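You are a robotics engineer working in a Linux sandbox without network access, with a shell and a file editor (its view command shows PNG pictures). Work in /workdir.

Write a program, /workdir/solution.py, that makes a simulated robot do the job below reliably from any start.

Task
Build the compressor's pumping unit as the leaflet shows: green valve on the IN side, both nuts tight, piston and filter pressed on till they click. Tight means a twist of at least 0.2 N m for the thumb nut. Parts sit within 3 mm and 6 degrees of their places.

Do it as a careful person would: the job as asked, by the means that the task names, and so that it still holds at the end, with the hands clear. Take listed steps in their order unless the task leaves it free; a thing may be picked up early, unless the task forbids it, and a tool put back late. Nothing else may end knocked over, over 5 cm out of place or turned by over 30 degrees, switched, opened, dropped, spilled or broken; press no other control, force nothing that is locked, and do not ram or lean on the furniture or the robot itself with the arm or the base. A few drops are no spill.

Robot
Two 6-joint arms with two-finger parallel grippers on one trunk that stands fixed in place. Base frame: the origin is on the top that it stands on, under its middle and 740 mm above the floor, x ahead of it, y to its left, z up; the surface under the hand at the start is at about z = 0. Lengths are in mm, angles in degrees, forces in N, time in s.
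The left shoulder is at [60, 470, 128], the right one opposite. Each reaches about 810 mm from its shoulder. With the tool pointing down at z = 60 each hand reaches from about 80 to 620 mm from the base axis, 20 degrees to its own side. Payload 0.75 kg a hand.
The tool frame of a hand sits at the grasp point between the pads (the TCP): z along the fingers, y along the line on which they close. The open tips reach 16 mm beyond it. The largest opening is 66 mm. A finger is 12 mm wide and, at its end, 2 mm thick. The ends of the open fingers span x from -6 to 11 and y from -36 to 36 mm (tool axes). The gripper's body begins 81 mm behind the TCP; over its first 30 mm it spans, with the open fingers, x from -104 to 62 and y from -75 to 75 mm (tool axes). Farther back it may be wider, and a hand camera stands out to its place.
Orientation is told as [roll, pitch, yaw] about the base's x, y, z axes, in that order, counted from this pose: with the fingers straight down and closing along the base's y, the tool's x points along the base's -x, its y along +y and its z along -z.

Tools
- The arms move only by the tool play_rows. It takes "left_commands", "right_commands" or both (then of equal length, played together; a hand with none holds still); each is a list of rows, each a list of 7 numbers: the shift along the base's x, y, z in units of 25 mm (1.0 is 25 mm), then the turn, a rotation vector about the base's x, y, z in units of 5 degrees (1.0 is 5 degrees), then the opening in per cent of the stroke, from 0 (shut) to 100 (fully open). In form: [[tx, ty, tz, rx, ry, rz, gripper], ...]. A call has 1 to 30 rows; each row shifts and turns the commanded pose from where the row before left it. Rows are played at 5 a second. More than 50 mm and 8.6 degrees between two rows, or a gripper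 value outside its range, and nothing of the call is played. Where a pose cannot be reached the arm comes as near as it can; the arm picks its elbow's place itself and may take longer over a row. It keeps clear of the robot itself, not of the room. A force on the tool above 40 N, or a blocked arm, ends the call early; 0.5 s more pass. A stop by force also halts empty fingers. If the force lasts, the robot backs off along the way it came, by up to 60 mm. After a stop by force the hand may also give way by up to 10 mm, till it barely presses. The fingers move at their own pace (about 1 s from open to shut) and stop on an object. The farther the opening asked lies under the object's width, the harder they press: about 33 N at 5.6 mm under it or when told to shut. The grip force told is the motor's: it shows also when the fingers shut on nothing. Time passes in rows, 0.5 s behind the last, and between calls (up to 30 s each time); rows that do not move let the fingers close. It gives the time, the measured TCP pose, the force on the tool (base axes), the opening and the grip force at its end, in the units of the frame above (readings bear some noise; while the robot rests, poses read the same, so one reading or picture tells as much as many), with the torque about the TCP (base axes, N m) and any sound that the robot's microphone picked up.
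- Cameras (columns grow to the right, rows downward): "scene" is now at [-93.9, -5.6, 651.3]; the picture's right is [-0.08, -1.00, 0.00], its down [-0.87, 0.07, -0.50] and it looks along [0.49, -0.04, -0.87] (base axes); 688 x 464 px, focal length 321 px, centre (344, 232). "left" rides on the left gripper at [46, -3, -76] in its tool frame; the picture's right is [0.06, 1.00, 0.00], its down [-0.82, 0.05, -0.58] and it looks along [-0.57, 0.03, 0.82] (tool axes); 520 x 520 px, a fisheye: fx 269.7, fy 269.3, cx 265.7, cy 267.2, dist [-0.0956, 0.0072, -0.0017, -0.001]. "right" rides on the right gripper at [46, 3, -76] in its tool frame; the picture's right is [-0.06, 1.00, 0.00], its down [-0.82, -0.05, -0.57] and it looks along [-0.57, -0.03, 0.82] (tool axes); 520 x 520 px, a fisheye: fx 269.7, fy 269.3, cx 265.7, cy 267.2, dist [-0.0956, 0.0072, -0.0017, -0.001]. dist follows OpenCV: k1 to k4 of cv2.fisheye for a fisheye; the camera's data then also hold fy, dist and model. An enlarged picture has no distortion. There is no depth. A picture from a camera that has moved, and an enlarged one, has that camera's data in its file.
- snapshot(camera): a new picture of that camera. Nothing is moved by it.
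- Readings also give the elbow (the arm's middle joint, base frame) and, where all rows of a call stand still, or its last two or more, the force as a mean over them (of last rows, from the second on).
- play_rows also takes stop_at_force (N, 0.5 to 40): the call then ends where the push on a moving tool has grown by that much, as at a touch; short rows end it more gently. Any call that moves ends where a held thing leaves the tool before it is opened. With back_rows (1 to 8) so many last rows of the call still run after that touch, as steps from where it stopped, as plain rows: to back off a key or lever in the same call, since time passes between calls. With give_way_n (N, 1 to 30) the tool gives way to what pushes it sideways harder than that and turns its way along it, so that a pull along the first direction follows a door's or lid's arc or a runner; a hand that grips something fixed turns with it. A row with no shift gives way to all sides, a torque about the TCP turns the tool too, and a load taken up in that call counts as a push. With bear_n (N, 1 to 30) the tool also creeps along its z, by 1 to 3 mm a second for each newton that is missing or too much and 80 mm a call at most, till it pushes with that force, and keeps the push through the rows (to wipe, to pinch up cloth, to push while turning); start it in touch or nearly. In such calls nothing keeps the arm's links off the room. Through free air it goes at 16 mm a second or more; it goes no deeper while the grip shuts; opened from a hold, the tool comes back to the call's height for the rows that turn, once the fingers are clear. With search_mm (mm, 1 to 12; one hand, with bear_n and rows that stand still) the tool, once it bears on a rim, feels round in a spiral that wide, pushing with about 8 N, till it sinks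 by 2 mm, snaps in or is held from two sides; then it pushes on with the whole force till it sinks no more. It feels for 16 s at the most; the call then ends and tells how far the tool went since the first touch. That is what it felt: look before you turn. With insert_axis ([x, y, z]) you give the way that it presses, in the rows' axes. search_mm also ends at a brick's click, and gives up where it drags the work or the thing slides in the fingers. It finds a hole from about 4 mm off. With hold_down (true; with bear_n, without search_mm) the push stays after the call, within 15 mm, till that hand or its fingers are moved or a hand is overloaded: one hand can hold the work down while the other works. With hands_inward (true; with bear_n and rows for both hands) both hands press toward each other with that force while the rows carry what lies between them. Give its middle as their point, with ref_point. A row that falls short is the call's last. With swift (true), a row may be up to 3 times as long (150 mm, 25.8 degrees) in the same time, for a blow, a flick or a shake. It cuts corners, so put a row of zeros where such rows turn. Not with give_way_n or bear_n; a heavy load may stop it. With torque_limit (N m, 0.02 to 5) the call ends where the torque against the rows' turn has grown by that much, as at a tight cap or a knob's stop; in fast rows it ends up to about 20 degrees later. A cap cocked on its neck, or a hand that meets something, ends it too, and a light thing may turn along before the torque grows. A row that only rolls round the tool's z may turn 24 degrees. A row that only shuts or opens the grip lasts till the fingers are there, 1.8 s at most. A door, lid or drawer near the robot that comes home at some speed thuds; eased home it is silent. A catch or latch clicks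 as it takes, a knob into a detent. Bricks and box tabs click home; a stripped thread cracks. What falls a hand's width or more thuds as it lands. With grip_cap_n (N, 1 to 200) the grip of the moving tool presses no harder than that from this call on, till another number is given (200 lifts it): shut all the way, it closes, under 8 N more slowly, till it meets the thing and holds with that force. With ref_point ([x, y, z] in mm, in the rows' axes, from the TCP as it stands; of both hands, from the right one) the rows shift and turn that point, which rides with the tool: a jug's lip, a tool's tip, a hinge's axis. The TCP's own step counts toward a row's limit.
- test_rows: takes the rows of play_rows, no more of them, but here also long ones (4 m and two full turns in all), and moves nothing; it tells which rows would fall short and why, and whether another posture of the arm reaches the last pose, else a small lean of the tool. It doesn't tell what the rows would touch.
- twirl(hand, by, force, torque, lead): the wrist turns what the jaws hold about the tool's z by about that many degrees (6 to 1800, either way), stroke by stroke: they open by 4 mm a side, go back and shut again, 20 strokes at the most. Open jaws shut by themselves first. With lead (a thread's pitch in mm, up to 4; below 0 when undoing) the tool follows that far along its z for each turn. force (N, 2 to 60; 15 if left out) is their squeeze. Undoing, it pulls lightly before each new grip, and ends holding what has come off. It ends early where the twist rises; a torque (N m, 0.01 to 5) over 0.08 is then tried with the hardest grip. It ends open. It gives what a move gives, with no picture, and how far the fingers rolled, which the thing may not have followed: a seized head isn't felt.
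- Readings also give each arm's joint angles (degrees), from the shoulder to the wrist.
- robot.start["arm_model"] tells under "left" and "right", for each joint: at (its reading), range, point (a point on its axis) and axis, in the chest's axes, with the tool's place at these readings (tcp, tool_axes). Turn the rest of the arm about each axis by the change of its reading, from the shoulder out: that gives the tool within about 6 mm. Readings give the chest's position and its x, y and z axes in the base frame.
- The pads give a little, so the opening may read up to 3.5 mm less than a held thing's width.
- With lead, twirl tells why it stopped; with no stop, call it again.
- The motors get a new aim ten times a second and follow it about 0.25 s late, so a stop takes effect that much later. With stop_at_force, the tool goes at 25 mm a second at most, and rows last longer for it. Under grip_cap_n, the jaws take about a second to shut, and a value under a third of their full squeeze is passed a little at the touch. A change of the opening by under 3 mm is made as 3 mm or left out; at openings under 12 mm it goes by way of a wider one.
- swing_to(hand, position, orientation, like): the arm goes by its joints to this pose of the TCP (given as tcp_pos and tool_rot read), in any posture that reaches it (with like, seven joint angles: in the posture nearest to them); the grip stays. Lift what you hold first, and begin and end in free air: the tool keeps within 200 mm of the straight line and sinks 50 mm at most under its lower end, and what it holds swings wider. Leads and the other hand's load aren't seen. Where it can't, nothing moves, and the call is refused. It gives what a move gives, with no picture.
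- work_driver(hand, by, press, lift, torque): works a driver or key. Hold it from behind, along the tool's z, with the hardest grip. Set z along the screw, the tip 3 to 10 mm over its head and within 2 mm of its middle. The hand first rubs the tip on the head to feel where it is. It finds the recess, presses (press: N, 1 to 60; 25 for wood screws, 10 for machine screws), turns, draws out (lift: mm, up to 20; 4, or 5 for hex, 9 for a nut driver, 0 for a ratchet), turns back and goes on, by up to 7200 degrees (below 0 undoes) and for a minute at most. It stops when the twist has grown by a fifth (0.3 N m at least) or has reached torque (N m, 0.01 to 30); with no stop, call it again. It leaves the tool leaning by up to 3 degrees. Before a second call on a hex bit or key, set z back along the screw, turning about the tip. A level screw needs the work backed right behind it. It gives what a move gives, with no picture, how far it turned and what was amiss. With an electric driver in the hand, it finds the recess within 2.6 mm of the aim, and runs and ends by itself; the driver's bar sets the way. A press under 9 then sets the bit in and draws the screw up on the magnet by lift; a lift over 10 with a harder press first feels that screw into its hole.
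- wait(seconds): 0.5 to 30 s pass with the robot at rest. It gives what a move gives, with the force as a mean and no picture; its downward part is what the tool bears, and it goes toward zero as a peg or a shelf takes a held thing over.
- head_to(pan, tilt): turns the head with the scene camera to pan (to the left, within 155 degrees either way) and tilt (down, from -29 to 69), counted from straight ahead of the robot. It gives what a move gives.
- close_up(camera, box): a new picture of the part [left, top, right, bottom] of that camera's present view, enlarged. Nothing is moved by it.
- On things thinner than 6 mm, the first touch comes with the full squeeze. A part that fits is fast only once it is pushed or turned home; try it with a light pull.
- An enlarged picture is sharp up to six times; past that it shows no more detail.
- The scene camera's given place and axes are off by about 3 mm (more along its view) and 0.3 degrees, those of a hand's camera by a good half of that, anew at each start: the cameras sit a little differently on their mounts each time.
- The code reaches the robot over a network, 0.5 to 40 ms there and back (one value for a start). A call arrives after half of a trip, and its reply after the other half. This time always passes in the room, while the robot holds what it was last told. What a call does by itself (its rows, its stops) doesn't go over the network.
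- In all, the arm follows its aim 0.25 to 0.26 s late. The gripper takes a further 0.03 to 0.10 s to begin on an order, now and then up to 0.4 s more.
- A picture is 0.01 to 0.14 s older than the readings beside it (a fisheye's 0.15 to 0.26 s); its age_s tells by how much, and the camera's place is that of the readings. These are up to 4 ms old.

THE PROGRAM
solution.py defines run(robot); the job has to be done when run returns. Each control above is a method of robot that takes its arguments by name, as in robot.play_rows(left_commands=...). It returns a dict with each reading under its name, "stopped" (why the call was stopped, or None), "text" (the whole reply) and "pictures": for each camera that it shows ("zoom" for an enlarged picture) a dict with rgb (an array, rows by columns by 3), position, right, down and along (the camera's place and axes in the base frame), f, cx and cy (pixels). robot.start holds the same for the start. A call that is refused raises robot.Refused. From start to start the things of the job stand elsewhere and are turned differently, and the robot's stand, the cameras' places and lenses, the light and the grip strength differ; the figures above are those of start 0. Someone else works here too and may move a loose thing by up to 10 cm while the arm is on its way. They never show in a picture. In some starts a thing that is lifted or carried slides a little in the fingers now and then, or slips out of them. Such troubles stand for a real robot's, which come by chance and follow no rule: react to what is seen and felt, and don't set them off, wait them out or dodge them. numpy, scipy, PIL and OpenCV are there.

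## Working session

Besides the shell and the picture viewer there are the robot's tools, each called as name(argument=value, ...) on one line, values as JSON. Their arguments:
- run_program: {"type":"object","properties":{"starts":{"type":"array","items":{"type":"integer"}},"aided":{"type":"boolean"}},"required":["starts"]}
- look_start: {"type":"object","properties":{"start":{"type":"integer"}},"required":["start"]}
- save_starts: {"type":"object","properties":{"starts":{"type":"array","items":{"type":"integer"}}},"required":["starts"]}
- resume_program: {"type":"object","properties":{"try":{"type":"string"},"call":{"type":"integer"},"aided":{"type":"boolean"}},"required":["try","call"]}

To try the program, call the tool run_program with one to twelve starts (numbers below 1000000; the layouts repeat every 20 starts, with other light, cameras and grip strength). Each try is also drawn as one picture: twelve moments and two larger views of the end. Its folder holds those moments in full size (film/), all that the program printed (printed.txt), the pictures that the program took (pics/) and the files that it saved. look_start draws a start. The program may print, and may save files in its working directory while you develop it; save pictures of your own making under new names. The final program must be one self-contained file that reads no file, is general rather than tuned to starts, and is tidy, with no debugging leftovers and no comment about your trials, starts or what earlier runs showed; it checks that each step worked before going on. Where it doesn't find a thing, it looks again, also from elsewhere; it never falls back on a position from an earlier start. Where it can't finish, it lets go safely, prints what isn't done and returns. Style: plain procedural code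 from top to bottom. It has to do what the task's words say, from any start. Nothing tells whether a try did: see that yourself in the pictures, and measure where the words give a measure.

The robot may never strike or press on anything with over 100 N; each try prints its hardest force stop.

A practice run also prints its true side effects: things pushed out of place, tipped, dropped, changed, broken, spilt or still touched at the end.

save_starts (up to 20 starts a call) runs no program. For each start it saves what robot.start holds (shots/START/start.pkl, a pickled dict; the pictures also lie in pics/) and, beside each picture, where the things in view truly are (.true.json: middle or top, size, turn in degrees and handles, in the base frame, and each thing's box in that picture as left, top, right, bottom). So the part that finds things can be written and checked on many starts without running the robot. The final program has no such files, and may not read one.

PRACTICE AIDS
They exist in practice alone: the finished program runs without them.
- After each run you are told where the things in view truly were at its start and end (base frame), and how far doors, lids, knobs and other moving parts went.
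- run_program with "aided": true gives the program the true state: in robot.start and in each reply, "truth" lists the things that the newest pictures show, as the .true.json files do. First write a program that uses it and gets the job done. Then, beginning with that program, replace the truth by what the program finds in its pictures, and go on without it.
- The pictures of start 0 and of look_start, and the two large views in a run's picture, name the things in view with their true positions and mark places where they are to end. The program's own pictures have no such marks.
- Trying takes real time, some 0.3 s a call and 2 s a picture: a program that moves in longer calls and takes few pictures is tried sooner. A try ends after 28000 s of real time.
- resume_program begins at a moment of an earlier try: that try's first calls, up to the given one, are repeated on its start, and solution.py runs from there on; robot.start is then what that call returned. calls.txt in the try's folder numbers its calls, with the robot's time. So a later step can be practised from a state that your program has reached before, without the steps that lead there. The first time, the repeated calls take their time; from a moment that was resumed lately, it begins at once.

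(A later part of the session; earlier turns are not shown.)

run_program(starts=[40,41,46,48])

```text
start 40: the program ran to its end; ended at 1215 s after 985 calls; force stops 0; side effects: none; picture: runs/034_start40/film.png
truly, at the start (base frame, mm): cylinder liner middle [447.0, 167.0, 25.0], turned 58.0 degrees; finned cylinder middle [386.0, 326.0, 23.0], turned 18.0 degrees; valve plate middle [451.0, -27.0, 5.0], turned -94.0 degrees; inlet valve middle [116.0, -75.0, 10.0], turned 42.0 degrees; outlet valve middle [219.0, -205.0, 10.0], turned -43.0 degrees; cylinder head middle [205.0, -332.0, 18.0], turned -13.0 degrees; black spacer middle [298.0, -91.0, 4.0], turned -96.0 degrees; black spacer middle [463.0, -229.0, 4.0], turned -155.0 degrees; piston middle [268.0, 235.0, 14.0], turned 77.0 degrees; thumb nut middle [272.0, -201.0, 7.0], turned 159.0 degrees; thumb nut middle [211.0, -28.0, 7.0], turned -103.0 degrees; intake filter middle [203.0, -82.0, 15.0], turned -14.0 degrees; pump crankcase middle [330.0, 30.0, 81.0], turned -90.0 degrees; leaflet middle [626.0, 60.0, 133.0], turned -97.0 degrees
truly, at the end (base frame, mm): finned cylinder middle [315.0, 21.0, 89.0], turned -94.0 degrees; valve plate middle [316.0, 21.0, 117.0], turned -94.0 degrees; cylinder head middle [316.0, 20.0, 140.0], turned 86.0 degrees; black spacer middle [313.0, -13.0, 150.0], turned 154.0 degrees; black spacer middle [318.0, 55.0, 150.0], turned -114.0 degrees; thumb nut middle [318.0, 55.0, 160.0], turned -14.0 degrees; thumb nut middle [313.0, -13.0, 160.0], turned 27.0 degrees; intake filter middle [316.0, 20.0, 168.0], turned -64.0 degrees; pressure gauge middle [290.0, 673.0, 43.0], turned -90.0 degrees; regulator bonnet middle [405.0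, 670.0, 32.0], turned -90.0 degrees; wooden stand middle [290.0, 725.0, 11.0], turned -90.0 degrees; blue coupler middle [290.0, 777.0, 34.0], turned -90.0 degrees; valve plunger middle [380.0, 800.0, 25.0], turned -90.0 degrees
Trouble with the piston: the piston is not where it was
Trouble with the red valve: the red valve does not go on
Trouble with the red valve: the red valve does not go on
Trouble with the red valve: the red valve does not go on
Trouble with the red valve: the pump is not where it was
Trouble with the nut: there is no nut that a hand can get at
Not done: []

start 41: the program ran to its end; ended at 846 s after 641 calls; force stops 0; side effects: none; picture: runs/034_start41/film.png
truly, at the start (base frame, mm): cylinder liner middle [87.0, 198.0, 25.0], turned -176.0 degrees; finned cylinder middle [393.0, 225.0, 23.0], turned -110.0 degrees; valve plate middle [259.0, 354.0, 5.0], turned 2.0 degrees; inlet valve middle [202.0, -225.0, 10.0], turned 93.0 degrees; outlet valve middle [391.0, -127.0, 10.0], turned -68.0 degrees; cylinder head middle [420.0, -9.0, 18.0], turned 176.0 degrees; black spacer middle [432.0, -102.0, 4.0], turned -64.0 degrees; black spacer middle [387.0, 61.0, 4.0], turned 120.0 degrees; piston middle [423.0, 367.0, 14.0], turned 152.0 degrees; thumb nut middle [298.0, -59.0, 7.0], turned 39.0 degrees; thumb nut middle [373.0, -171.0, 7.0], turned -155.0 degrees; intake filter middle [337.0, -261.0, 15.0], turned 168.0 degrees; pump crankcase middle [280.0, 80.0, 81.0], turned -90.0 degrees; leaflet middle [605.0, 98.0, 133.0], turned -97.0 degrees
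truly, at the end (base frame, mm): finned cylinder middle [269.0, 83.0, 89.0], turned -91.0 degrees; valve plate middle [269.0, 82.0, 117.0], turned -91.0 degrees; cylinder head middle [269.0, 81.0, 140.0], turned -91.0 degrees; thumb nut middle [269.0, 116.0, 160.0], turned 50.0 degrees; thumb nut middle [269.0, 48.0, 160.0], turned 83.0 degrees; intake filter middle [269.0, 81.0, 168.0], turned -23.0 degrees; pressure gauge middle [240.0, 723.0, 43.0], turned -90.0 degrees; regulator bonnet middle [355.0, 720.0, 32.0], turned -90.0 degrees; wooden stand middle [240.0, 775.0, 11.0], turned -90.0 degrees
Trouble with the filter: the filter is not where it was
Not done: []

start 46: the program ran to its end; ended at 1248 s after 760 calls; force stops 0; side effects: none; picture: runs/034_start46/film.png
truly, at the start (base frame, mm): cylinder liner middle [308.0, 386.0, 25.0], turned -10.0 degrees; finned cylinder middle [330.0, 199.0, 23.0], turned -54.0 degrees; valve plate middle [85.0, 236.0, 5.0], turned -8.0 degrees; inlet valve middle [270.0, -282.0, 10.0], turned 117.0 degrees; outlet valve middle [372.0, -167.0, 10.0], turned -100.0 degrees; cylinder head middle [477.0, -306.0, 18.0], turned 90.0 degrees; black spacer middle [172.0, -308.0, 4.0], turned 168.0 degrees; black spacer middle [308.0, -121.0, 4.0], turned 63.0 degrees; piston middle [261.0, 101.0, 14.0], turned 158.0 degrees; thumb nut middle [328.0, -329.0, 7.0], turned -132.0 degrees; thumb nut middle [323.0, -188.0, 7.0], turned -87.0 degrees; intake filter middle [352.0, -78.0, 15.0], turned 2.0 degrees; regulator bonnet middle [305.0, 620.0, 32.0], turned -90.0 degrees; pressure gauge middle [190.0, 623.0, 43.0], turned -90.0 degrees; wooden stand middle [190.0, 675.0, 11.0], turned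 -90.0 degrees; valve plunger middle [280.0, 750.0, 25.0], turned -90.0 degrees
truly, at the end (base frame, mm): finned cylinder middle [216.0, -20.0, 89.0], turned -90.0 degrees; valve plate middle [217.0, -20.0, 117.0], turned 90.0 degrees; cylinder head middle [216.0, -20.0, 140.0], turned -90.0 degrees; piston middle [217.0, -20.0, 86.0], turned -51.0 degrees; thumb nut middle [217.0, -54.0, 160.0], turned 29.0 degrees; thumb nut middle [217.0, 14.0, 160.0], turned 65.0 degrees; intake filter middle [216.0, -20.0, 168.0], turned 65.0 degrees; pressure gauge middle [190.0, 623.0, 43.0], turned -90.0 degrees; regulator bonnet middle [305.0, 620.0, 32.0], turned -90.0 degrees; wooden stand middle [190.0, 675.0, 11.0], turned -90.0 degrees; blue coupler middle [190.0, 727.0, 34.0], turned -90.0 degrees; valve plunger middle [280.0, 750.0, 25.0], turned -90.0 degrees
Trouble with the nut: the fingers have missed the nut
Trouble with the nut: the fingers slip on the nut
Not done: []

start 48: the program ran to its end; ended at 916 s after 603 calls; force stops 0; side effects: none; picture: runs/034_start48/film.png
truly, at the start (base frame, mm): cylinder liner middle [236.0, 152.0, 25.0], turned -22.0 degrees; finned cylinder middle [427.0, 205.0, 23.0], turned -116.0 degrees; valve plate middle [334.0, 245.0, 5.0], turned -100.0 degrees; inlet valve middle [272.0, -153.0, 10.0], turned 91.0 degrees; outlet valve middle [510.0, 65.0, 10.0], turned 118.0 degrees; cylinder head middle [391.0, -176.0, 18.0], turned -92.0 degrees; black spacer middle [321.0, -158.0, 4.0], turned 163.0 degrees; black spacer middle [238.0, -36.0, 4.0], turned 58.0 degrees; piston middle [493.0, 308.0, 14.0], turned 17.0 degrees; thumb nut middle [149.0, -68.0, 7.0], turned -76.0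 degrees; thumb nut middle [341.0, -354.0, 7.0], turned -24.0 degrees; intake filter middle [440.0, 106.0, 15.0], turned -121.0 degrees; pump crankcase middle [330.0, 30.0, 81.0], turned -90.0 degrees; leaflet middle [652.0, -26.0, 133.0], turned -89.0 degrees
truly, at the end (base frame, mm): finned cylinder middle [320.0, 33.0, 89.0], turned -90.0 degrees; valve plate middle [320.0, 32.0, 117.0], turned -89.0 degrees; cylinder head middle [320.0, 32.0, 140.0], turned -89.0 degrees; black spacer middle [321.0, -2.0, 150.0], turned 136.0 degrees; thumb nut middle [320.0, 67.0, 160.0], turned 5.0 degrees; thumb nut middle [321.0, -1.0, 160.0], turned 79.0 degrees; intake filter middle [320.0, 32.0, 168.0], turned -29.0 degrees; pressure gauge middle [290.0, 673.0, 43.0], turned -90.0 degrees; regulator bonnet middle [405.0, 670.0, 32.0], turned -90.0 degrees; wooden stand middle [290.0, 725.0, 11.0], turned -90.0 degrees
Trouble with the piston: the piston is not where it was
Not done: []
```

```bash
cd /workdir; wc -l dev/src/*.py dev/harness.py; cat dev/build.sh
```

```text
   94 dev/src/10_geometry.py
  120 dev/src/20_arm.py
  229 dev/src/30_cameras.py
  122 dev/src/40_shapes.py
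   87 dev/src/50_edges.py
   56 dev/src/55_calibrate.py
  182 dev/src/57_finding.py
  212 dev/src/60_planning.py
  417 dev/src/70_handling.py
   96 dev/src/80_job.py
   39 dev/harness.py
 1654 total
#!/bin/bash
cd /workdir; cat dev/src/[1-8]*.py dev/harness.py ${1:+dev/$1} > solution.py; python3 -m py_compile solution.py
```

```bash
cd /workdir; cat dev/src/10_*.py dev/src/20_*.py dev/src/30_*.py dev/src/40_*.py
```

```text
import re
from contextlib import suppress
from functools import cache
from types import SimpleNamespace

import cv2
import numpy as np
from scipy.ndimage import gaussian_filter1d
from scipy.optimize import least_squares
from scipy.spatial import ConvexHull
from scipy.spatial.transform import Rotation

# ---------------------------------------------------------------- poses and kinematics
# Lengths are in mm, angles in degrees; a pose is a 4 x 4 matrix.

SIDE = {"left": 1.0, "right": -1.0}
DOWN = np.diag([-1.0, 1.0, -1.0])
UP = np.array([0.0, 0.0, 1.0])
ELBOW_OFFSET, LINK, WRIST_TO_TCP = 59.55, 300.0, 199.7
inv = np.linalg.inv
norm = np.linalg.norm


def rot(vector):
    return cv2.Rodrigues(np.radians(np.asarray(vector, float)))[0]


def rotvec(matrix):
    return np.degrees(Rotation.from_matrix(matrix).as_rotvec())


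def pose(position=(0, 0, 0), matrix=np.eye(3)):
    T = np.eye(4)
    T[:3, :3], T[:3, 3] = matrix, position
    return T


def screw(six):
    """The pose of a shift and a rotation vector."""
    return pose(six[:3], rot(six[3:]))


def shifted(T, by):
    return pose(T[:3, 3] + by, T[:3, :3])


def apply(T, points):
    return np.asarray(points, float) @ T[:3, :3].T + T[:3, 3]


def unit(v):
    return v / (norm(v, axis=-1, keepdims=True) + 1e-12)


def angle_between(a, b):
    return np.degrees(np.arctan2(norm(np.cross(a, b)), np.dot(a, b)))


def shoulder(hand):
    return np.array([60.0, 470.0 * SIDE[hand], 128.0])


def forward(hand, q):
    """The tool's pose at six joint angles."""
    s = SIDE[hand]
    R = rot([0, 0, -s * q[0]]) @ rot([0, q[1], 0])
    p = shoulder(hand) + R @ [ELBOW_OFFSET, 0, LINK]
    R = R @ rot([0, q[2], 0])
    p = p + R @ [0, 0, LINK]
    R = R @ rot([0, 0, -s * q[3]]) @ rot([0, q[4], 0]) @ rot([0, 0, -s * q[5]])
    return pose(p + R @ [0, 0, WRIST_TO_TCP], R)


def inverse(hand, T):
    """The elbow-up joint angles for a tool pose; out of reach, those of the stretched arm."""
    s = SIDE[hand]
    wrist = T[:3, 3] - WRIST_TO_TCP * T[:3, 2] - shoulder(hand)
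    upper, d = np.hypot(ELBOW_OFFSET, LINK), norm(wrist)
    azimuth = np.degrees(np.arctan2(wrist[1], wrist[0]))
    slope = np.degrees(np.arctan2(np.hypot(*wrist[:2]), wrist[2]))
    a = np.degrees(np.arccos(min(1, (upper ** 2 + d * d - LINK ** 2) / (2 * upper * d))))
    b = np.degrees(np.arccos(min(1, (LINK ** 2 + d * d - upper ** 2) / (2 * LINK * d))))
    q2 = slope - a - np.degrees(np.arctan2(ELBOW_OFFSET, LINK))
    M = (rot([0, 0, azimuth]) @ rot([0, slope + b, 0])).T @ T[:3, :3]
    q4, q5, q6 = np.degrees([np.arctan2(M[1, 2], M[0, 2]), np.arccos(np.clip(M[2, 2], -1, 1)),
                             np.arctan2(M[2, 1], -M[2, 0])])
    return np.array([-s * azimuth, q2, slope + b - q2, -s * q4, q5, -s * q6])


def tool_pose(position, yaw, lean=0.0):
    """Fingers down, turned by yaw, their tips leaning away from the camera's side by lean."""
    return pose(position, rot([0, 0, yaw]) @ rot([0, -lean, 0]) @ DOWN)


# ---------------------------------------------------------------- arms
# The readings come from the motors. w.error[hand] holds what makes them true: six joint
# offsets, the pose of the arm's foot, and the pose of the camera on its mount.

STROKE = 66.0


class Setback(Exception):
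    """A step did not go as planned."""


def call(w, name, **arguments):
    """Calls the robot, keeps the newest readings and counts the clicks."""
    try:
        reply = getattr(w.robot, name)(**arguments)
    except w.robot.Refused as refusal:
        raise Setback(str(refusal)) from refusal
    if "left_tcp_pos" in reply:
        w.now = reply
    w.clicks += bool(re.search("snap|click", str(reply.get("heard"))))
    return reply


def read_pose(w, hand):
    turn = Rotation.from_euler("xyz", w.now[hand + "_tool_rot"], degrees=True).as_matrix()
    return pose(w.now[hand + "_tcp_pos"], turn @ DOWN)


def read_joints(w, hand):
    return np.delete(np.array(w.now[hand + "_joint angles"], float), 2)


def correction(hand, q, error):
    """What carries a pose that was read at the joint angles q into the true one."""
    return screw(error[6:12]) @ forward(hand, q + error[:6]) @ inv(forward(hand, q))


def true_pose(w, hand):
    return correction(hand, read_joints(w, hand), w.error[hand]) @ read_pose(w, hand)


def joints_for(w, hand, T):
    """The joint readings at which the tool truly has the pose T."""
    return inverse(hand, inv(screw(w.error[hand][6:12])) @ T) - w.error[hand][:6]


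def wrist_of(hand, T):
    return T[:3, 3] - WRIST_TO_TCP * T[:3, 2] - shoulder(hand)


def route(hand, start, goal, step=30.0, turn=7.5):
    """Poses from start to goal, the wrist on an arc round the shoulder, each within a step and a turn of the last."""
    qa, qb = inverse(hand, start), inverse(hand, goal)
    polar = np.array([[np.hypot(x, y), np.arctan2(y, x), T[2, 3]]
                      for T in (start, goal) for x, y, _ in [wrist_of(hand, T)]])

    def at(t):
        r, azimuth, z = polar[0] + t * (polar[1] - polar[0])
        R = forward(hand, qa + t * (qb - qa))[:3, :3]
        x, y, _ = shoulder(hand) + [r * np.cos(azimuth), r * np.sin(azimuth), 0] + WRIST_TO_TCP * R[:, 2]
        return pose([x, y, z], R)

    probe = [at(t) for t in np.linspace(0, 1, 9)]
    rate = max(max(norm(B[:3, 3] - A[:3, 3]) / step, norm(rotvec(B[:3, :3] @ A[:3, :3].T)) / turn)
               for A, B in zip(probe, probe[1:]))
    rows = max(1, int(np.ceil(8 * rate - 0.01)))
    return [at(k / rows) for k in range(1, rows)] + [goal]


def rows_of(w, hand, path):
    """The rows that step from each pose of a path to the next."""
    return [[*map(float, np.r_[(B[:3, 3] - A[:3, 3]) / 25, rotvec(B[:3, :3] @ A[:3, :3].T) / 5]),
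             100.0 * w.opening[hand] / STROKE] for A, B in zip(path, path[1:])]


def play(w, hand, rows, **options):
    """Plays any number of rows, halving those that are too long. Returns the last reply."""
    longest = 3 if options.get("swift") else 1
    halves = [int(max(norm(row[:3]) / 1.95, norm(row[3:6]) / 1.7) / longest) + 1 for row in rows]
    rows = [[value / n for value in row[:6]] + row[6:] for row, n in zip(rows, halves) for _ in range(n)]
    for first in range(0, len(rows), 30):
        reply = call(w, "play_rows", **{hand + "_commands": rows[first:first + 30]}, **options)
        if reply["stopped"]:
            break
    return reply


def stand_still(w, hand, rows, **options):
    return play(w, hand, rows_of(w, hand, [np.eye(4)] * (rows + 1)), **options)


def friction_lag(hand, q):
    """How far each moving joint trails its command."""
    return np.array([0.15, 0.06 + norm(wrist_of(hand, forward(hand, q))[:2]) / 645, 0.42, 0.12, 0.22, 0.17])


def move(w, hand, *goals, step=30.0, rest=1, **options):
    """Moves the tool through true poses. Each joint's command leads by its lag, the way that it turns."""
    poses = [read_pose(w, hand)]
    for goal in goals:
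        poses += route(hand, poses[-1], forward(hand, joints_for(w, hand, goal)), step,
                       25.0 if options.get("swift") else 7.5)
    path, before = [], inverse(hand, poses[0])
    for T in poses:
        q = inverse(hand, T)
        w.turning[hand], before = np.clip(w.turning[hand] + (q - before) / 0.08, -1, 1), q
        path.append(forward(hand, q + w.turning[hand] * friction_lag(hand, q)) @ inv(forward(hand, q)) @ T)
    return play(w, hand, rows_of(w, hand, path + path[-1:] * rest), **options)


def nudge(w, hand, shift, **options):
    """Shifts the command, whatever the tool leans on."""
    return move(w, hand, shifted(true_pose(w, hand), shift), **options)


def set_opening(w, hand, width, **options):
    w.opening[hand] = float(np.clip(width, 0, STROKE))
    return stand_still(w, hand, 1, **options)


# ---------------------------------------------------------------- cameras

MAP_CORNER, MAP_SIZE = np.array([-130, -620]), (740, 1240)


def view_of(w, camera, picture):
    """A picture with its camera's true pose."""
    u, _, v = np.linalg.svd(np.column_stack([picture[k] for k in ("right", "down", "along")]))
    given = pose(picture["position"], u @ v)
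    view = SimpleNamespace(rgb=picture["rgb"], given=given, pose=given, dist=picture.get("dist"),
                           focal=np.array([picture["f"], picture.get("fy", picture["f"])]),
                           centre=np.array([picture["cx"], picture["cy"]]) - 0.5, hand=None)
    if camera in SIDE:
        view.hand, view.joints, view.opening = camera, read_joints(w, camera), w.now[camera + "_opening"]
        w.camera_on_tool.setdefault(camera, inv(read_pose(w, camera)) @ given)
        view.read_tool = given @ inv(w.camera_on_tool[camera])
        set_true_pose(w, view)
    else:
        view.pose = tweaked(given, w.error["scene"])
    return view


def set_true_pose(w, view):
    error = w.error[view.hand]
    fix = correction(view.hand, view.joints, error)
    view.pose, view.tool = fix @ view.given @ screw(error[12:]), fix @ view.read_tool


def project(view, points):
    p = (np.asarray(points, float) - view.pose[:3, 3]) @ view.pose[:3, :3]
    if view.dist is None:
        return view.centre + view.focal * p[..., :2] / np.maximum(p[..., 2:], 1e-3)
    r = norm(p[..., :2], axis=-1, keepdims=True) + 1e-9
    theta = np.arctan2(r, p[..., 2:])
    bent = theta * np.polyval([*view.dist[::-1], 1], np.minimum(theta, 1.3) ** 2)
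    return view.centre + view.focal * p[..., :2] * bent / r


def in_picture(view, pixels, margin=2):
    height, width = view.rgb.shape[:2]
    inside = np.all((pixels >= margin) & (pixels <= np.array([width, height]) - 1 - margin), axis=-1)
    if view.dist is not None:
        inside &= norm(pixels - view.centre, axis=-1) < 252 - margin
    return inside


def snapshot(w, camera):
    w.wide[camera] = view_of(w, camera, call(w, "snapshot", camera=camera)["pictures"][camera])
    return w.wide[camera]


def wide_view(w, camera):
    """The camera's whole view as it stands now, without a new picture."""
    view = SimpleNamespace(**vars(w.wide[camera]))
    if camera in SIDE:
        view.pose = true_pose(w, camera) @ w.camera_on_tool[camera] @ screw(w.error[camera][12:])
    return view


def close_up(w, camera, points, margin=0.0):
    """An enlarged picture that takes in these points and a margin of pixels round them."""
    view = wide_view(w, camera)
    pixels, size = project(view, points), np.array(view.rgb.shape[1::-1])
    if camera in SIDE:
        offset = pixels - view.centre
        pixels = view.centre + unit(offset) * np.minimum(norm(offset, axis=1, keepdims=True), 200)
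    low = np.clip(pixels.min(0) - margin, 0, size - 20)
    high = np.clip(pixels.max(0) + margin, low + 20, size)
    reply = call(w, "close_up", camera=camera, box=[int(v) for v in (*low, *high)])
    return view_of(w, camera, reply["pictures"]["zoom"])


def flatten(views):
    """Lays pictures from one place onto the bench, all as bright as the first; a pixel is a mm, rows run along x."""
    x, y = np.meshgrid(*(MAP_CORNER[k] + np.arange(MAP_SIZE[k]) for k in (0, 1)), indexing="ij")
    grid = np.dstack([x, y, 0 * x])
    rgb, seen = np.zeros((*MAP_SIZE, 3), np.float32), np.zeros(MAP_SIZE, bool)
    for view in views:
        pixels = project(view, grid).astype(np.float32)
        inside, image = in_picture(view, pixels), cv2.remap(view.rgb, pixels, None, cv2.INTER_LINEAR)
        gain = np.median((rgb[inside & seen] + 1) / (image[inside & seen] + 1.0), axis=0) if seen.any() else 1
        rgb[inside] = gain * image[inside]
        seen |= inside
    eye = views[0].pose[:3, 3]
    if views[0].hand:
        seen &= np.hypot(x - eye[0], y - eye[1]) < 1.3 * eye[2]
    return SimpleNamespace(rgb=rgb, seen=seen, eye=eye)


def bench_tiles(w):
    """The head camera's whole view and enlarged tiles that cover the bench."""
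    view = snapshot(w, "scene")
    outline = project(view, [[x, y, 0] for x in (-90, 570) for y in (-540, 540)])
    size = np.array(view.rgb.shape[1::-1])
    low, high = np.maximum(outline.min(0), 0), np.minimum(outline.max(0), size)
    tile = (high - low) / [3, 2]
    tiles = [view]
    for cell in np.ndindex(3, 2):
        box = [*np.maximum(low + tile * cell - 3, 0), *np.minimum(low + tile * cell + tile + 3, size)]
        reply = call(w, "close_up", camera="scene", box=[int(v) for v in box])
        tiles.append(view_of(w, "scene", reply["pictures"]["zoom"]))
    return tiles


# ---------------------------------------------------------------- calibration on the wood's grain

ERROR_SPREAD = np.array([2, 0.7, 0.7, 3, 2, 3] + [4, 4, 4, 0.4, 0.4, 0.5] + [1.5, 1.5, 3, 0.2, 0.2, 0.2])


def blur(image, sigma):
    return cv2.GaussianBlur(image, (0, 0), sigma)


def tones(rgb):
    """Log brightness, redness against blue, and greenness against both."""
    r, g, b = np.moveaxis(np.log(rgb.astype(np.float32) + 4), -1, 0)
    return np.dstack([(r + g + b) / 3, r - b, g - (r + b) / 2])


def wood_tone(tone, seen):
    light = seen & (tone[..., 0] > np.median(tone[seen, 0]) - 0.5)
    return np.median(tone[light], axis=0)


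def grain(flat):
    """The fine pattern of the bare wood in a flattened picture, and where that wood is."""
    tone = tones(flat.rgb)
    off = blur(tone, 1.5) - wood_tone(tone, flat.seen)
    wood = flat.seen & (off[..., 0] > -0.8) & (abs(off[..., 1]) < 0.2) & (abs(off[..., 2]) < 0.08)
    wood = cv2.erode(wood.astype(np.uint8), np.ones((7, 7))).astype(np.float32)
    fine, coarse = (blur(tone[..., 0] * wood, s) / (blur(wood, s) + 1e-3) for s in (1.5, 6))
    return np.clip(fine - coarse, -0.08, 0.08) * wood, wood


def grain_matches(w, view, reach):
    """Pairs of bench points: where a patch seems to lie in the view, and where it lies on the map."""
    (pattern, wood), (known, known_wood) = grain(flatten([view])), w.grain
    half, pairs = 28, []
    for i in range(half + reach, MAP_SIZE[0] - half - reach, 20):
        for j in range(half + reach, MAP_SIZE[1] - half - reach, 20):
            patch = np.s_[i - half:i + half + 1, j - half:j + half + 1]
            if wood[patch].mean() < 0.6 or known_wood[patch].mean() < 0.6:
                continue
            area = known[i - half - reach:i + half + reach + 1, j - half - reach:j + half + reach + 1]
            score = cv2.matchTemplate(area, pattern[patch], cv2.TM_CCOEFF_NORMED)
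            a, b = np.unravel_index(score.argmax(), score.shape)
            if score[a, b] > 0.4 and 0 < min(a, b) and max(a, b) < 2 * reach:
                shift = [a + peak_offset(*score[a - 1:a + 2, b]), b + peak_offset(*score[a, b - 1:b + 2])]
                pairs.append([[i, j], np.add([i, j], shift) - reach])
    return np.array(pairs, float).reshape(-1, 2, 2) + MAP_CORNER


def peak_offset(before, at, after):
    return 0.5 * (before - after) / np.minimum(before - 2 * at + after, -1e-9)


def bench_points(eye, points, tweak):
    """Where the rays from an eye to points on the bench land after a tweak of its pose."""
    rays, origin = (points - eye) @ rot(tweak[3:]).T, eye + tweak[:3]
    return (origin - rays * origin[2] / rays[:, 2:])[:, :2]


def tweaked(T, tweak):
    return pose(T[:3, 3] + tweak[:3], rot(tweak[3:]) @ T[:3, :3])


def locate_camera(w, view, reaches):
    """A sighting: a hand camera's pose by the grain, and how it hangs on the head camera's. Or None."""
    moved = SimpleNamespace(**vars(view))
    for reach in reaches:
        pairs = grain_matches(w, moved, reach)
        if len(pairs) < 15:
            return None
        eye, points = moved.pose[:3, 3], np.column_stack([pairs[:, 0], np.zeros(len(pairs))])

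        def misses(tweak):
            return ((bench_points(eye, points, tweak) - pairs[:, 1]) * [1, 0.5]).ravel()

        fit = least_squares(misses, np.zeros(6), loss="soft_l1")
        fit = least_squares(misses, fit.x, loss="cauchy", f_scale=1.0 if reach > 10 else 0.3)
        moved.pose = tweaked(moved.pose, fit.x)
    if np.median(abs(fit.fun)) > 0.4:
        return None
    own, head = (np.column_stack([(bench_points(e, points, 0.01 * k) - points[:, :2]).ravel() for k in np.eye(6)])
                 for e in (eye, w.wide["scene"].pose[:3, 3]))
    return SimpleNamespace(view=view, found=moved.pose, by_head=np.linalg.lstsq(own, head)[0])


def error_misses(w, hand, error, head_tweak=np.zeros(6), newest=1.0):
    """How badly a set of errors explains an arm's sightings, in standard deviations."""
    out = [error / ERROR_SPREAD]
    for sighting in w.sightings[hand]:
        T = correction(hand, sighting.view.joints, error) @ sighting.view.given @ screw(error[12:])
        miss = np.r_[T[:3, 3] - sighting.found[:3, 3], rotvec(T[:3, :3] @ sighting.found[:3, :3].T)]
        weight = newest if sighting is w.sightings[hand][-1] else 1.0
        out.append(weight * (miss - sighting.by_head @ head_tweak) / np.repeat([0.35, 0.08], 3))
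    if hand in w.mount:
        out.append((error[12:15] - w.mount[hand]) / 0.02)
    return np.concatenate(out)


def sight(w, hand):
    """Takes a wide picture, improves the arm's calibration by it, and returns it."""
    view = snapshot(w, hand)
    sighting = locate_camera(w, view, (36, 6, 3) if len(w.sightings[hand]) < 4 else (8, 3))
    if sighting:
        w.sightings[hand].append(sighting)
        w.error[hand] = least_squares(lambda error: error_misses(w, hand, error, newest=2.0), w.error[hand],
                                      loss="soft_l1", f_scale=3, max_nfev=8).x
        set_true_pose(w, view)
    return view


def fit_head_camera(w, tiles):
    """Fits the head camera's own error together with both arms', and redraws the map."""
    def misses(x):
        return np.r_[error_misses(w, "left", x[:18], x[36:]), error_misses(w, "right", x[18:36], x[36:]),
                     x[36:] / np.repeat([3.0, 0.3], 3)]

    x = least_squares(misses, np.r_[w.error["left"], w.error["right"], np.zeros(6)], loss="soft_l1",
                      f_scale=3, max_nfev=10).x
    w.error.update(left=x[:18], right=x[18:36], scene=x[36:])
    for sighting in w.sightings["left"] + w.sightings["right"]:
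        sighting.found = tweaked(sighting.found, sighting.by_head @ x[36:])
    for tile in tiles:
        tile.pose = tweaked(tile.given, x[36:])
    w.grain = grain(flatten(tiles))


# ---------------------------------------------------------------- shapes
# A part's frame stands at the middle of its foot, z up, x along its length. A shape has convex
# lumps (as corners and as planes), rims (edges that show in pictures) and round walls.

STUD_X, STUD_TOP, DECK, ROD_TOP, POCKET_X = 34.0, 162.0, 66.0, 86.6, 11.5
BLOCK, PITCH, NUT_TRAVEL = (35.0, 17.0), 1.0, 6.5


def contour(radius, z, x=0.0, straight=(0.0, 0.0), corners=48):
    """A closed polygon: a circle, or a rectangle with round corners."""
    a = (np.arange(corners + 1) + 0.5) * 2 * np.pi / corners
    ring = np.column_stack([np.cos(a), np.sin(a)])
    return np.column_stack([radius * ring + np.sign(ring) * straight + [x, 0], np.full(len(a), z)])


def trace(polygon, count=None):
    """Evenly spaced points along a polygon, each followed by its direction."""
    along = np.r_[0, np.cumsum(norm(np.diff(polygon, axis=0), axis=1))]
    count = count or int(np.clip(along[-1] / 1.5, 16, 90))
    marks = (np.arange(count) + 0.5) / count * along[-1]
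    before, at, after = (np.column_stack([np.interp(marks + d, along, c) for c in np.transpose(polygon)])
                         for d in (-0.3, 0, 0.3))
    return np.hstack([at, unit(after - before)])


def rim(radius, z, x=0.0, straight=(0.0, 0.0)):
    return trace(contour(radius, z, x, straight))


def pair(radius, z, x=STUD_X):
    return np.vstack([rim(radius, z, -x), rim(radius, z, x)])


def prism(radius, low, high, x=0.0, straight=(0.0, 0.0)):
    return np.vstack([contour(radius, z, x, straight, 20) for z in (low, high)])


def box(xs, ys, zs):
    return np.array([[x, y, z] for z in zs for x in xs for y in ys], float)


def hull(corners):
    """The planes of a convex lump, as rows of outward normal and offset."""
    return np.unique(ConvexHull(corners).equations.round(5), axis=0)


def shape(height, width, grip, lumps, rims, walls=(), length=None):
    """grip is the height at which the fingers take the part."""
    return SimpleNamespace(height=height, width=width, length=length or width, round=length is None, grip=grip,
                           lumps=lumps, solids=[hull(lump) for lump in lumps], rims=np.vstack(rims), walls=walls)


def cylinder(radius, height, grip, rims):
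    return shape(height, 2 * radius, grip, [prism(radius, 0, height)], rims + [rim(radius, 0.8)],
                 [(radius, 1, height - 1.5, 0)])


def block(height, grip, rims, lumps=(), walls=()):
    return shape(height, 52.0, grip, [prism(9, 0, height, straight=BLOCK), *lumps],
                 rims + [rim(9, 0.6, straight=BLOCK)], walls, length=88.0)


VALVE = cylinder(8, 20, 14, [rim(2, 20), rim(5.5, 20), rim(7, 20), rim(8, 19)])
SHAPES = {
    "crankcase": shape(DECK, 100.0, 0,
                       [prism(9, 0, 7, straight=(64, 41)), prism(16, 0, DECK, straight=(42, 20)),
                        prism(5, 50, ROD_TOP), prism(3, 50, STUD_TOP, -STUD_X), prism(3, 50, STUD_TOP, STUD_X),
                        box((-15, 15), (30, 70), (18, 50))],
                       [rim(15.7, DECK, straight=(42, 20)), rim(19.4, DECK), rim(3.2, ROD_TOP), pair(2.0, STUD_TOP),
                        rim(9, 6.6, straight=(64, 41))],
                       [(5, DECK, ROD_TOP - 3, 0), (3, DECK, STUD_TOP - 2, -STUD_X), (3, DECK, STUD_TOP - 2, STUD_X)],
                       length=146.0),
    "piston": cylinder(15.65, 28, 16, [rim(14.1, 28)] + [rim(15.65, z) for z in (26.5, 23.3, 21.85, 19.3, 17.85)]),
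    "liner": cylinder(19, 50, 36, [rim(16, 48.8), rim(17.1, 50), rim(18, 50), rim(19, 49)]),
    "finned cylinder": block(46, 30, [rim(8.5, 46, straight=BLOCK), rim(20.8, 46), rim(19.5, 44.7), pair(5.1, 46),
                                      pair(3.6, 44.5)]),
    "valve plate": block(10, 5, [rim(8.4, 10, straight=BLOCK), pair(9.2, 10, POCKET_X), pair(4.6, 10)]),
    "green valve": VALVE,
    "red valve": VALVE,
    "head": block(24, 12, [rim(7, 24, straight=BLOCK), rim(9, 22, straight=BLOCK), pair(4.7, 24), pair(3.6, 23),
                           rim(3.4, 36), rim(4.8, 36), rim(6, 24.1)], [prism(6, 20, 36)], [(6, 24, 34, 0)]),
    "spacer": cylinder(8, 8, 4, [rim(4.55, 8), rim(7.4, 8), rim(8, 7.4)]),
    "nut": cylinder(13, 13, 6, [rim(3.3, 12), rim(4.4, 13), rim(12.4, 13), rim(13, 12.4)]),
    "filter": shape(44, 30.0, 26, [prism(15, 0, 41), prism(13, 36, 44)],
                    [rim(7.7, 0), rim(15, 0.8), rim(15, 14), rim(15.5, 36), rim(13.1, 44)],
                    [(15, 1, 14, 0), (14.8, 14, 36, 0), (15.5, 36, 41, 0)]),
}

# A finger's cross-sections in the tool's frame: z, x from and to, and y from and to beyond the opening.
FINGER = [(16.0, -1.8, 8.1, 0.0, 2.15), (-38.0, -21.2, 21.1, 5.4, 19.4), (-54.0, -26.0, 30.0, 6.0, 27.0),
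          (-81.0, -26.0, 31.0, 4.0, 27.0)]
PALM = [box((-28, 34), (-75, 75), (-80, -112)), box((-108, -28), (-24, 24), (-95, -140)),
        box((34, 63), (-14, 14), (-72, -100)), box((-36, 36), (-36, 36), (-112, -240))]


def finger_corners(section, opening, side):
    z, *span = section
    return box(span[:2], side * (opening / 2 + np.array(span[2:])), [z])


def finger_lumps(opening):
    return [np.vstack([finger_corners(a, opening, side), finger_corners(b, opening, side)])
            for side in (-1, 1) for a, b in zip(FINGER, FINGER[1:])]


def placed_solids(solids, T):
    return [planes @ inv(T) for planes in solids]


def hidden(points, eye, solids, grow):
    """Which points the solids, grown by so much, hide from the eye."""
    out = np.zeros(len(points), bool)
    for planes in solids:
        here = points @ planes[:, :3].T + planes[:, 3] - grow
        there = planes[:, :3] @ eye + planes[:, 3] - grow
        t = here / (here - there + 1e-12)
        enter = np.where(here > 0, np.where(there > 0, 2.0, t), 0.0).max(1)
        leave = np.where((here <= 0) & (there > 0), t, 1.0).min(1)
        out |= (leave - enter) * norm(eye - points, axis=1) > (3.0 if grow < 0 else 0.0)
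    return out
```

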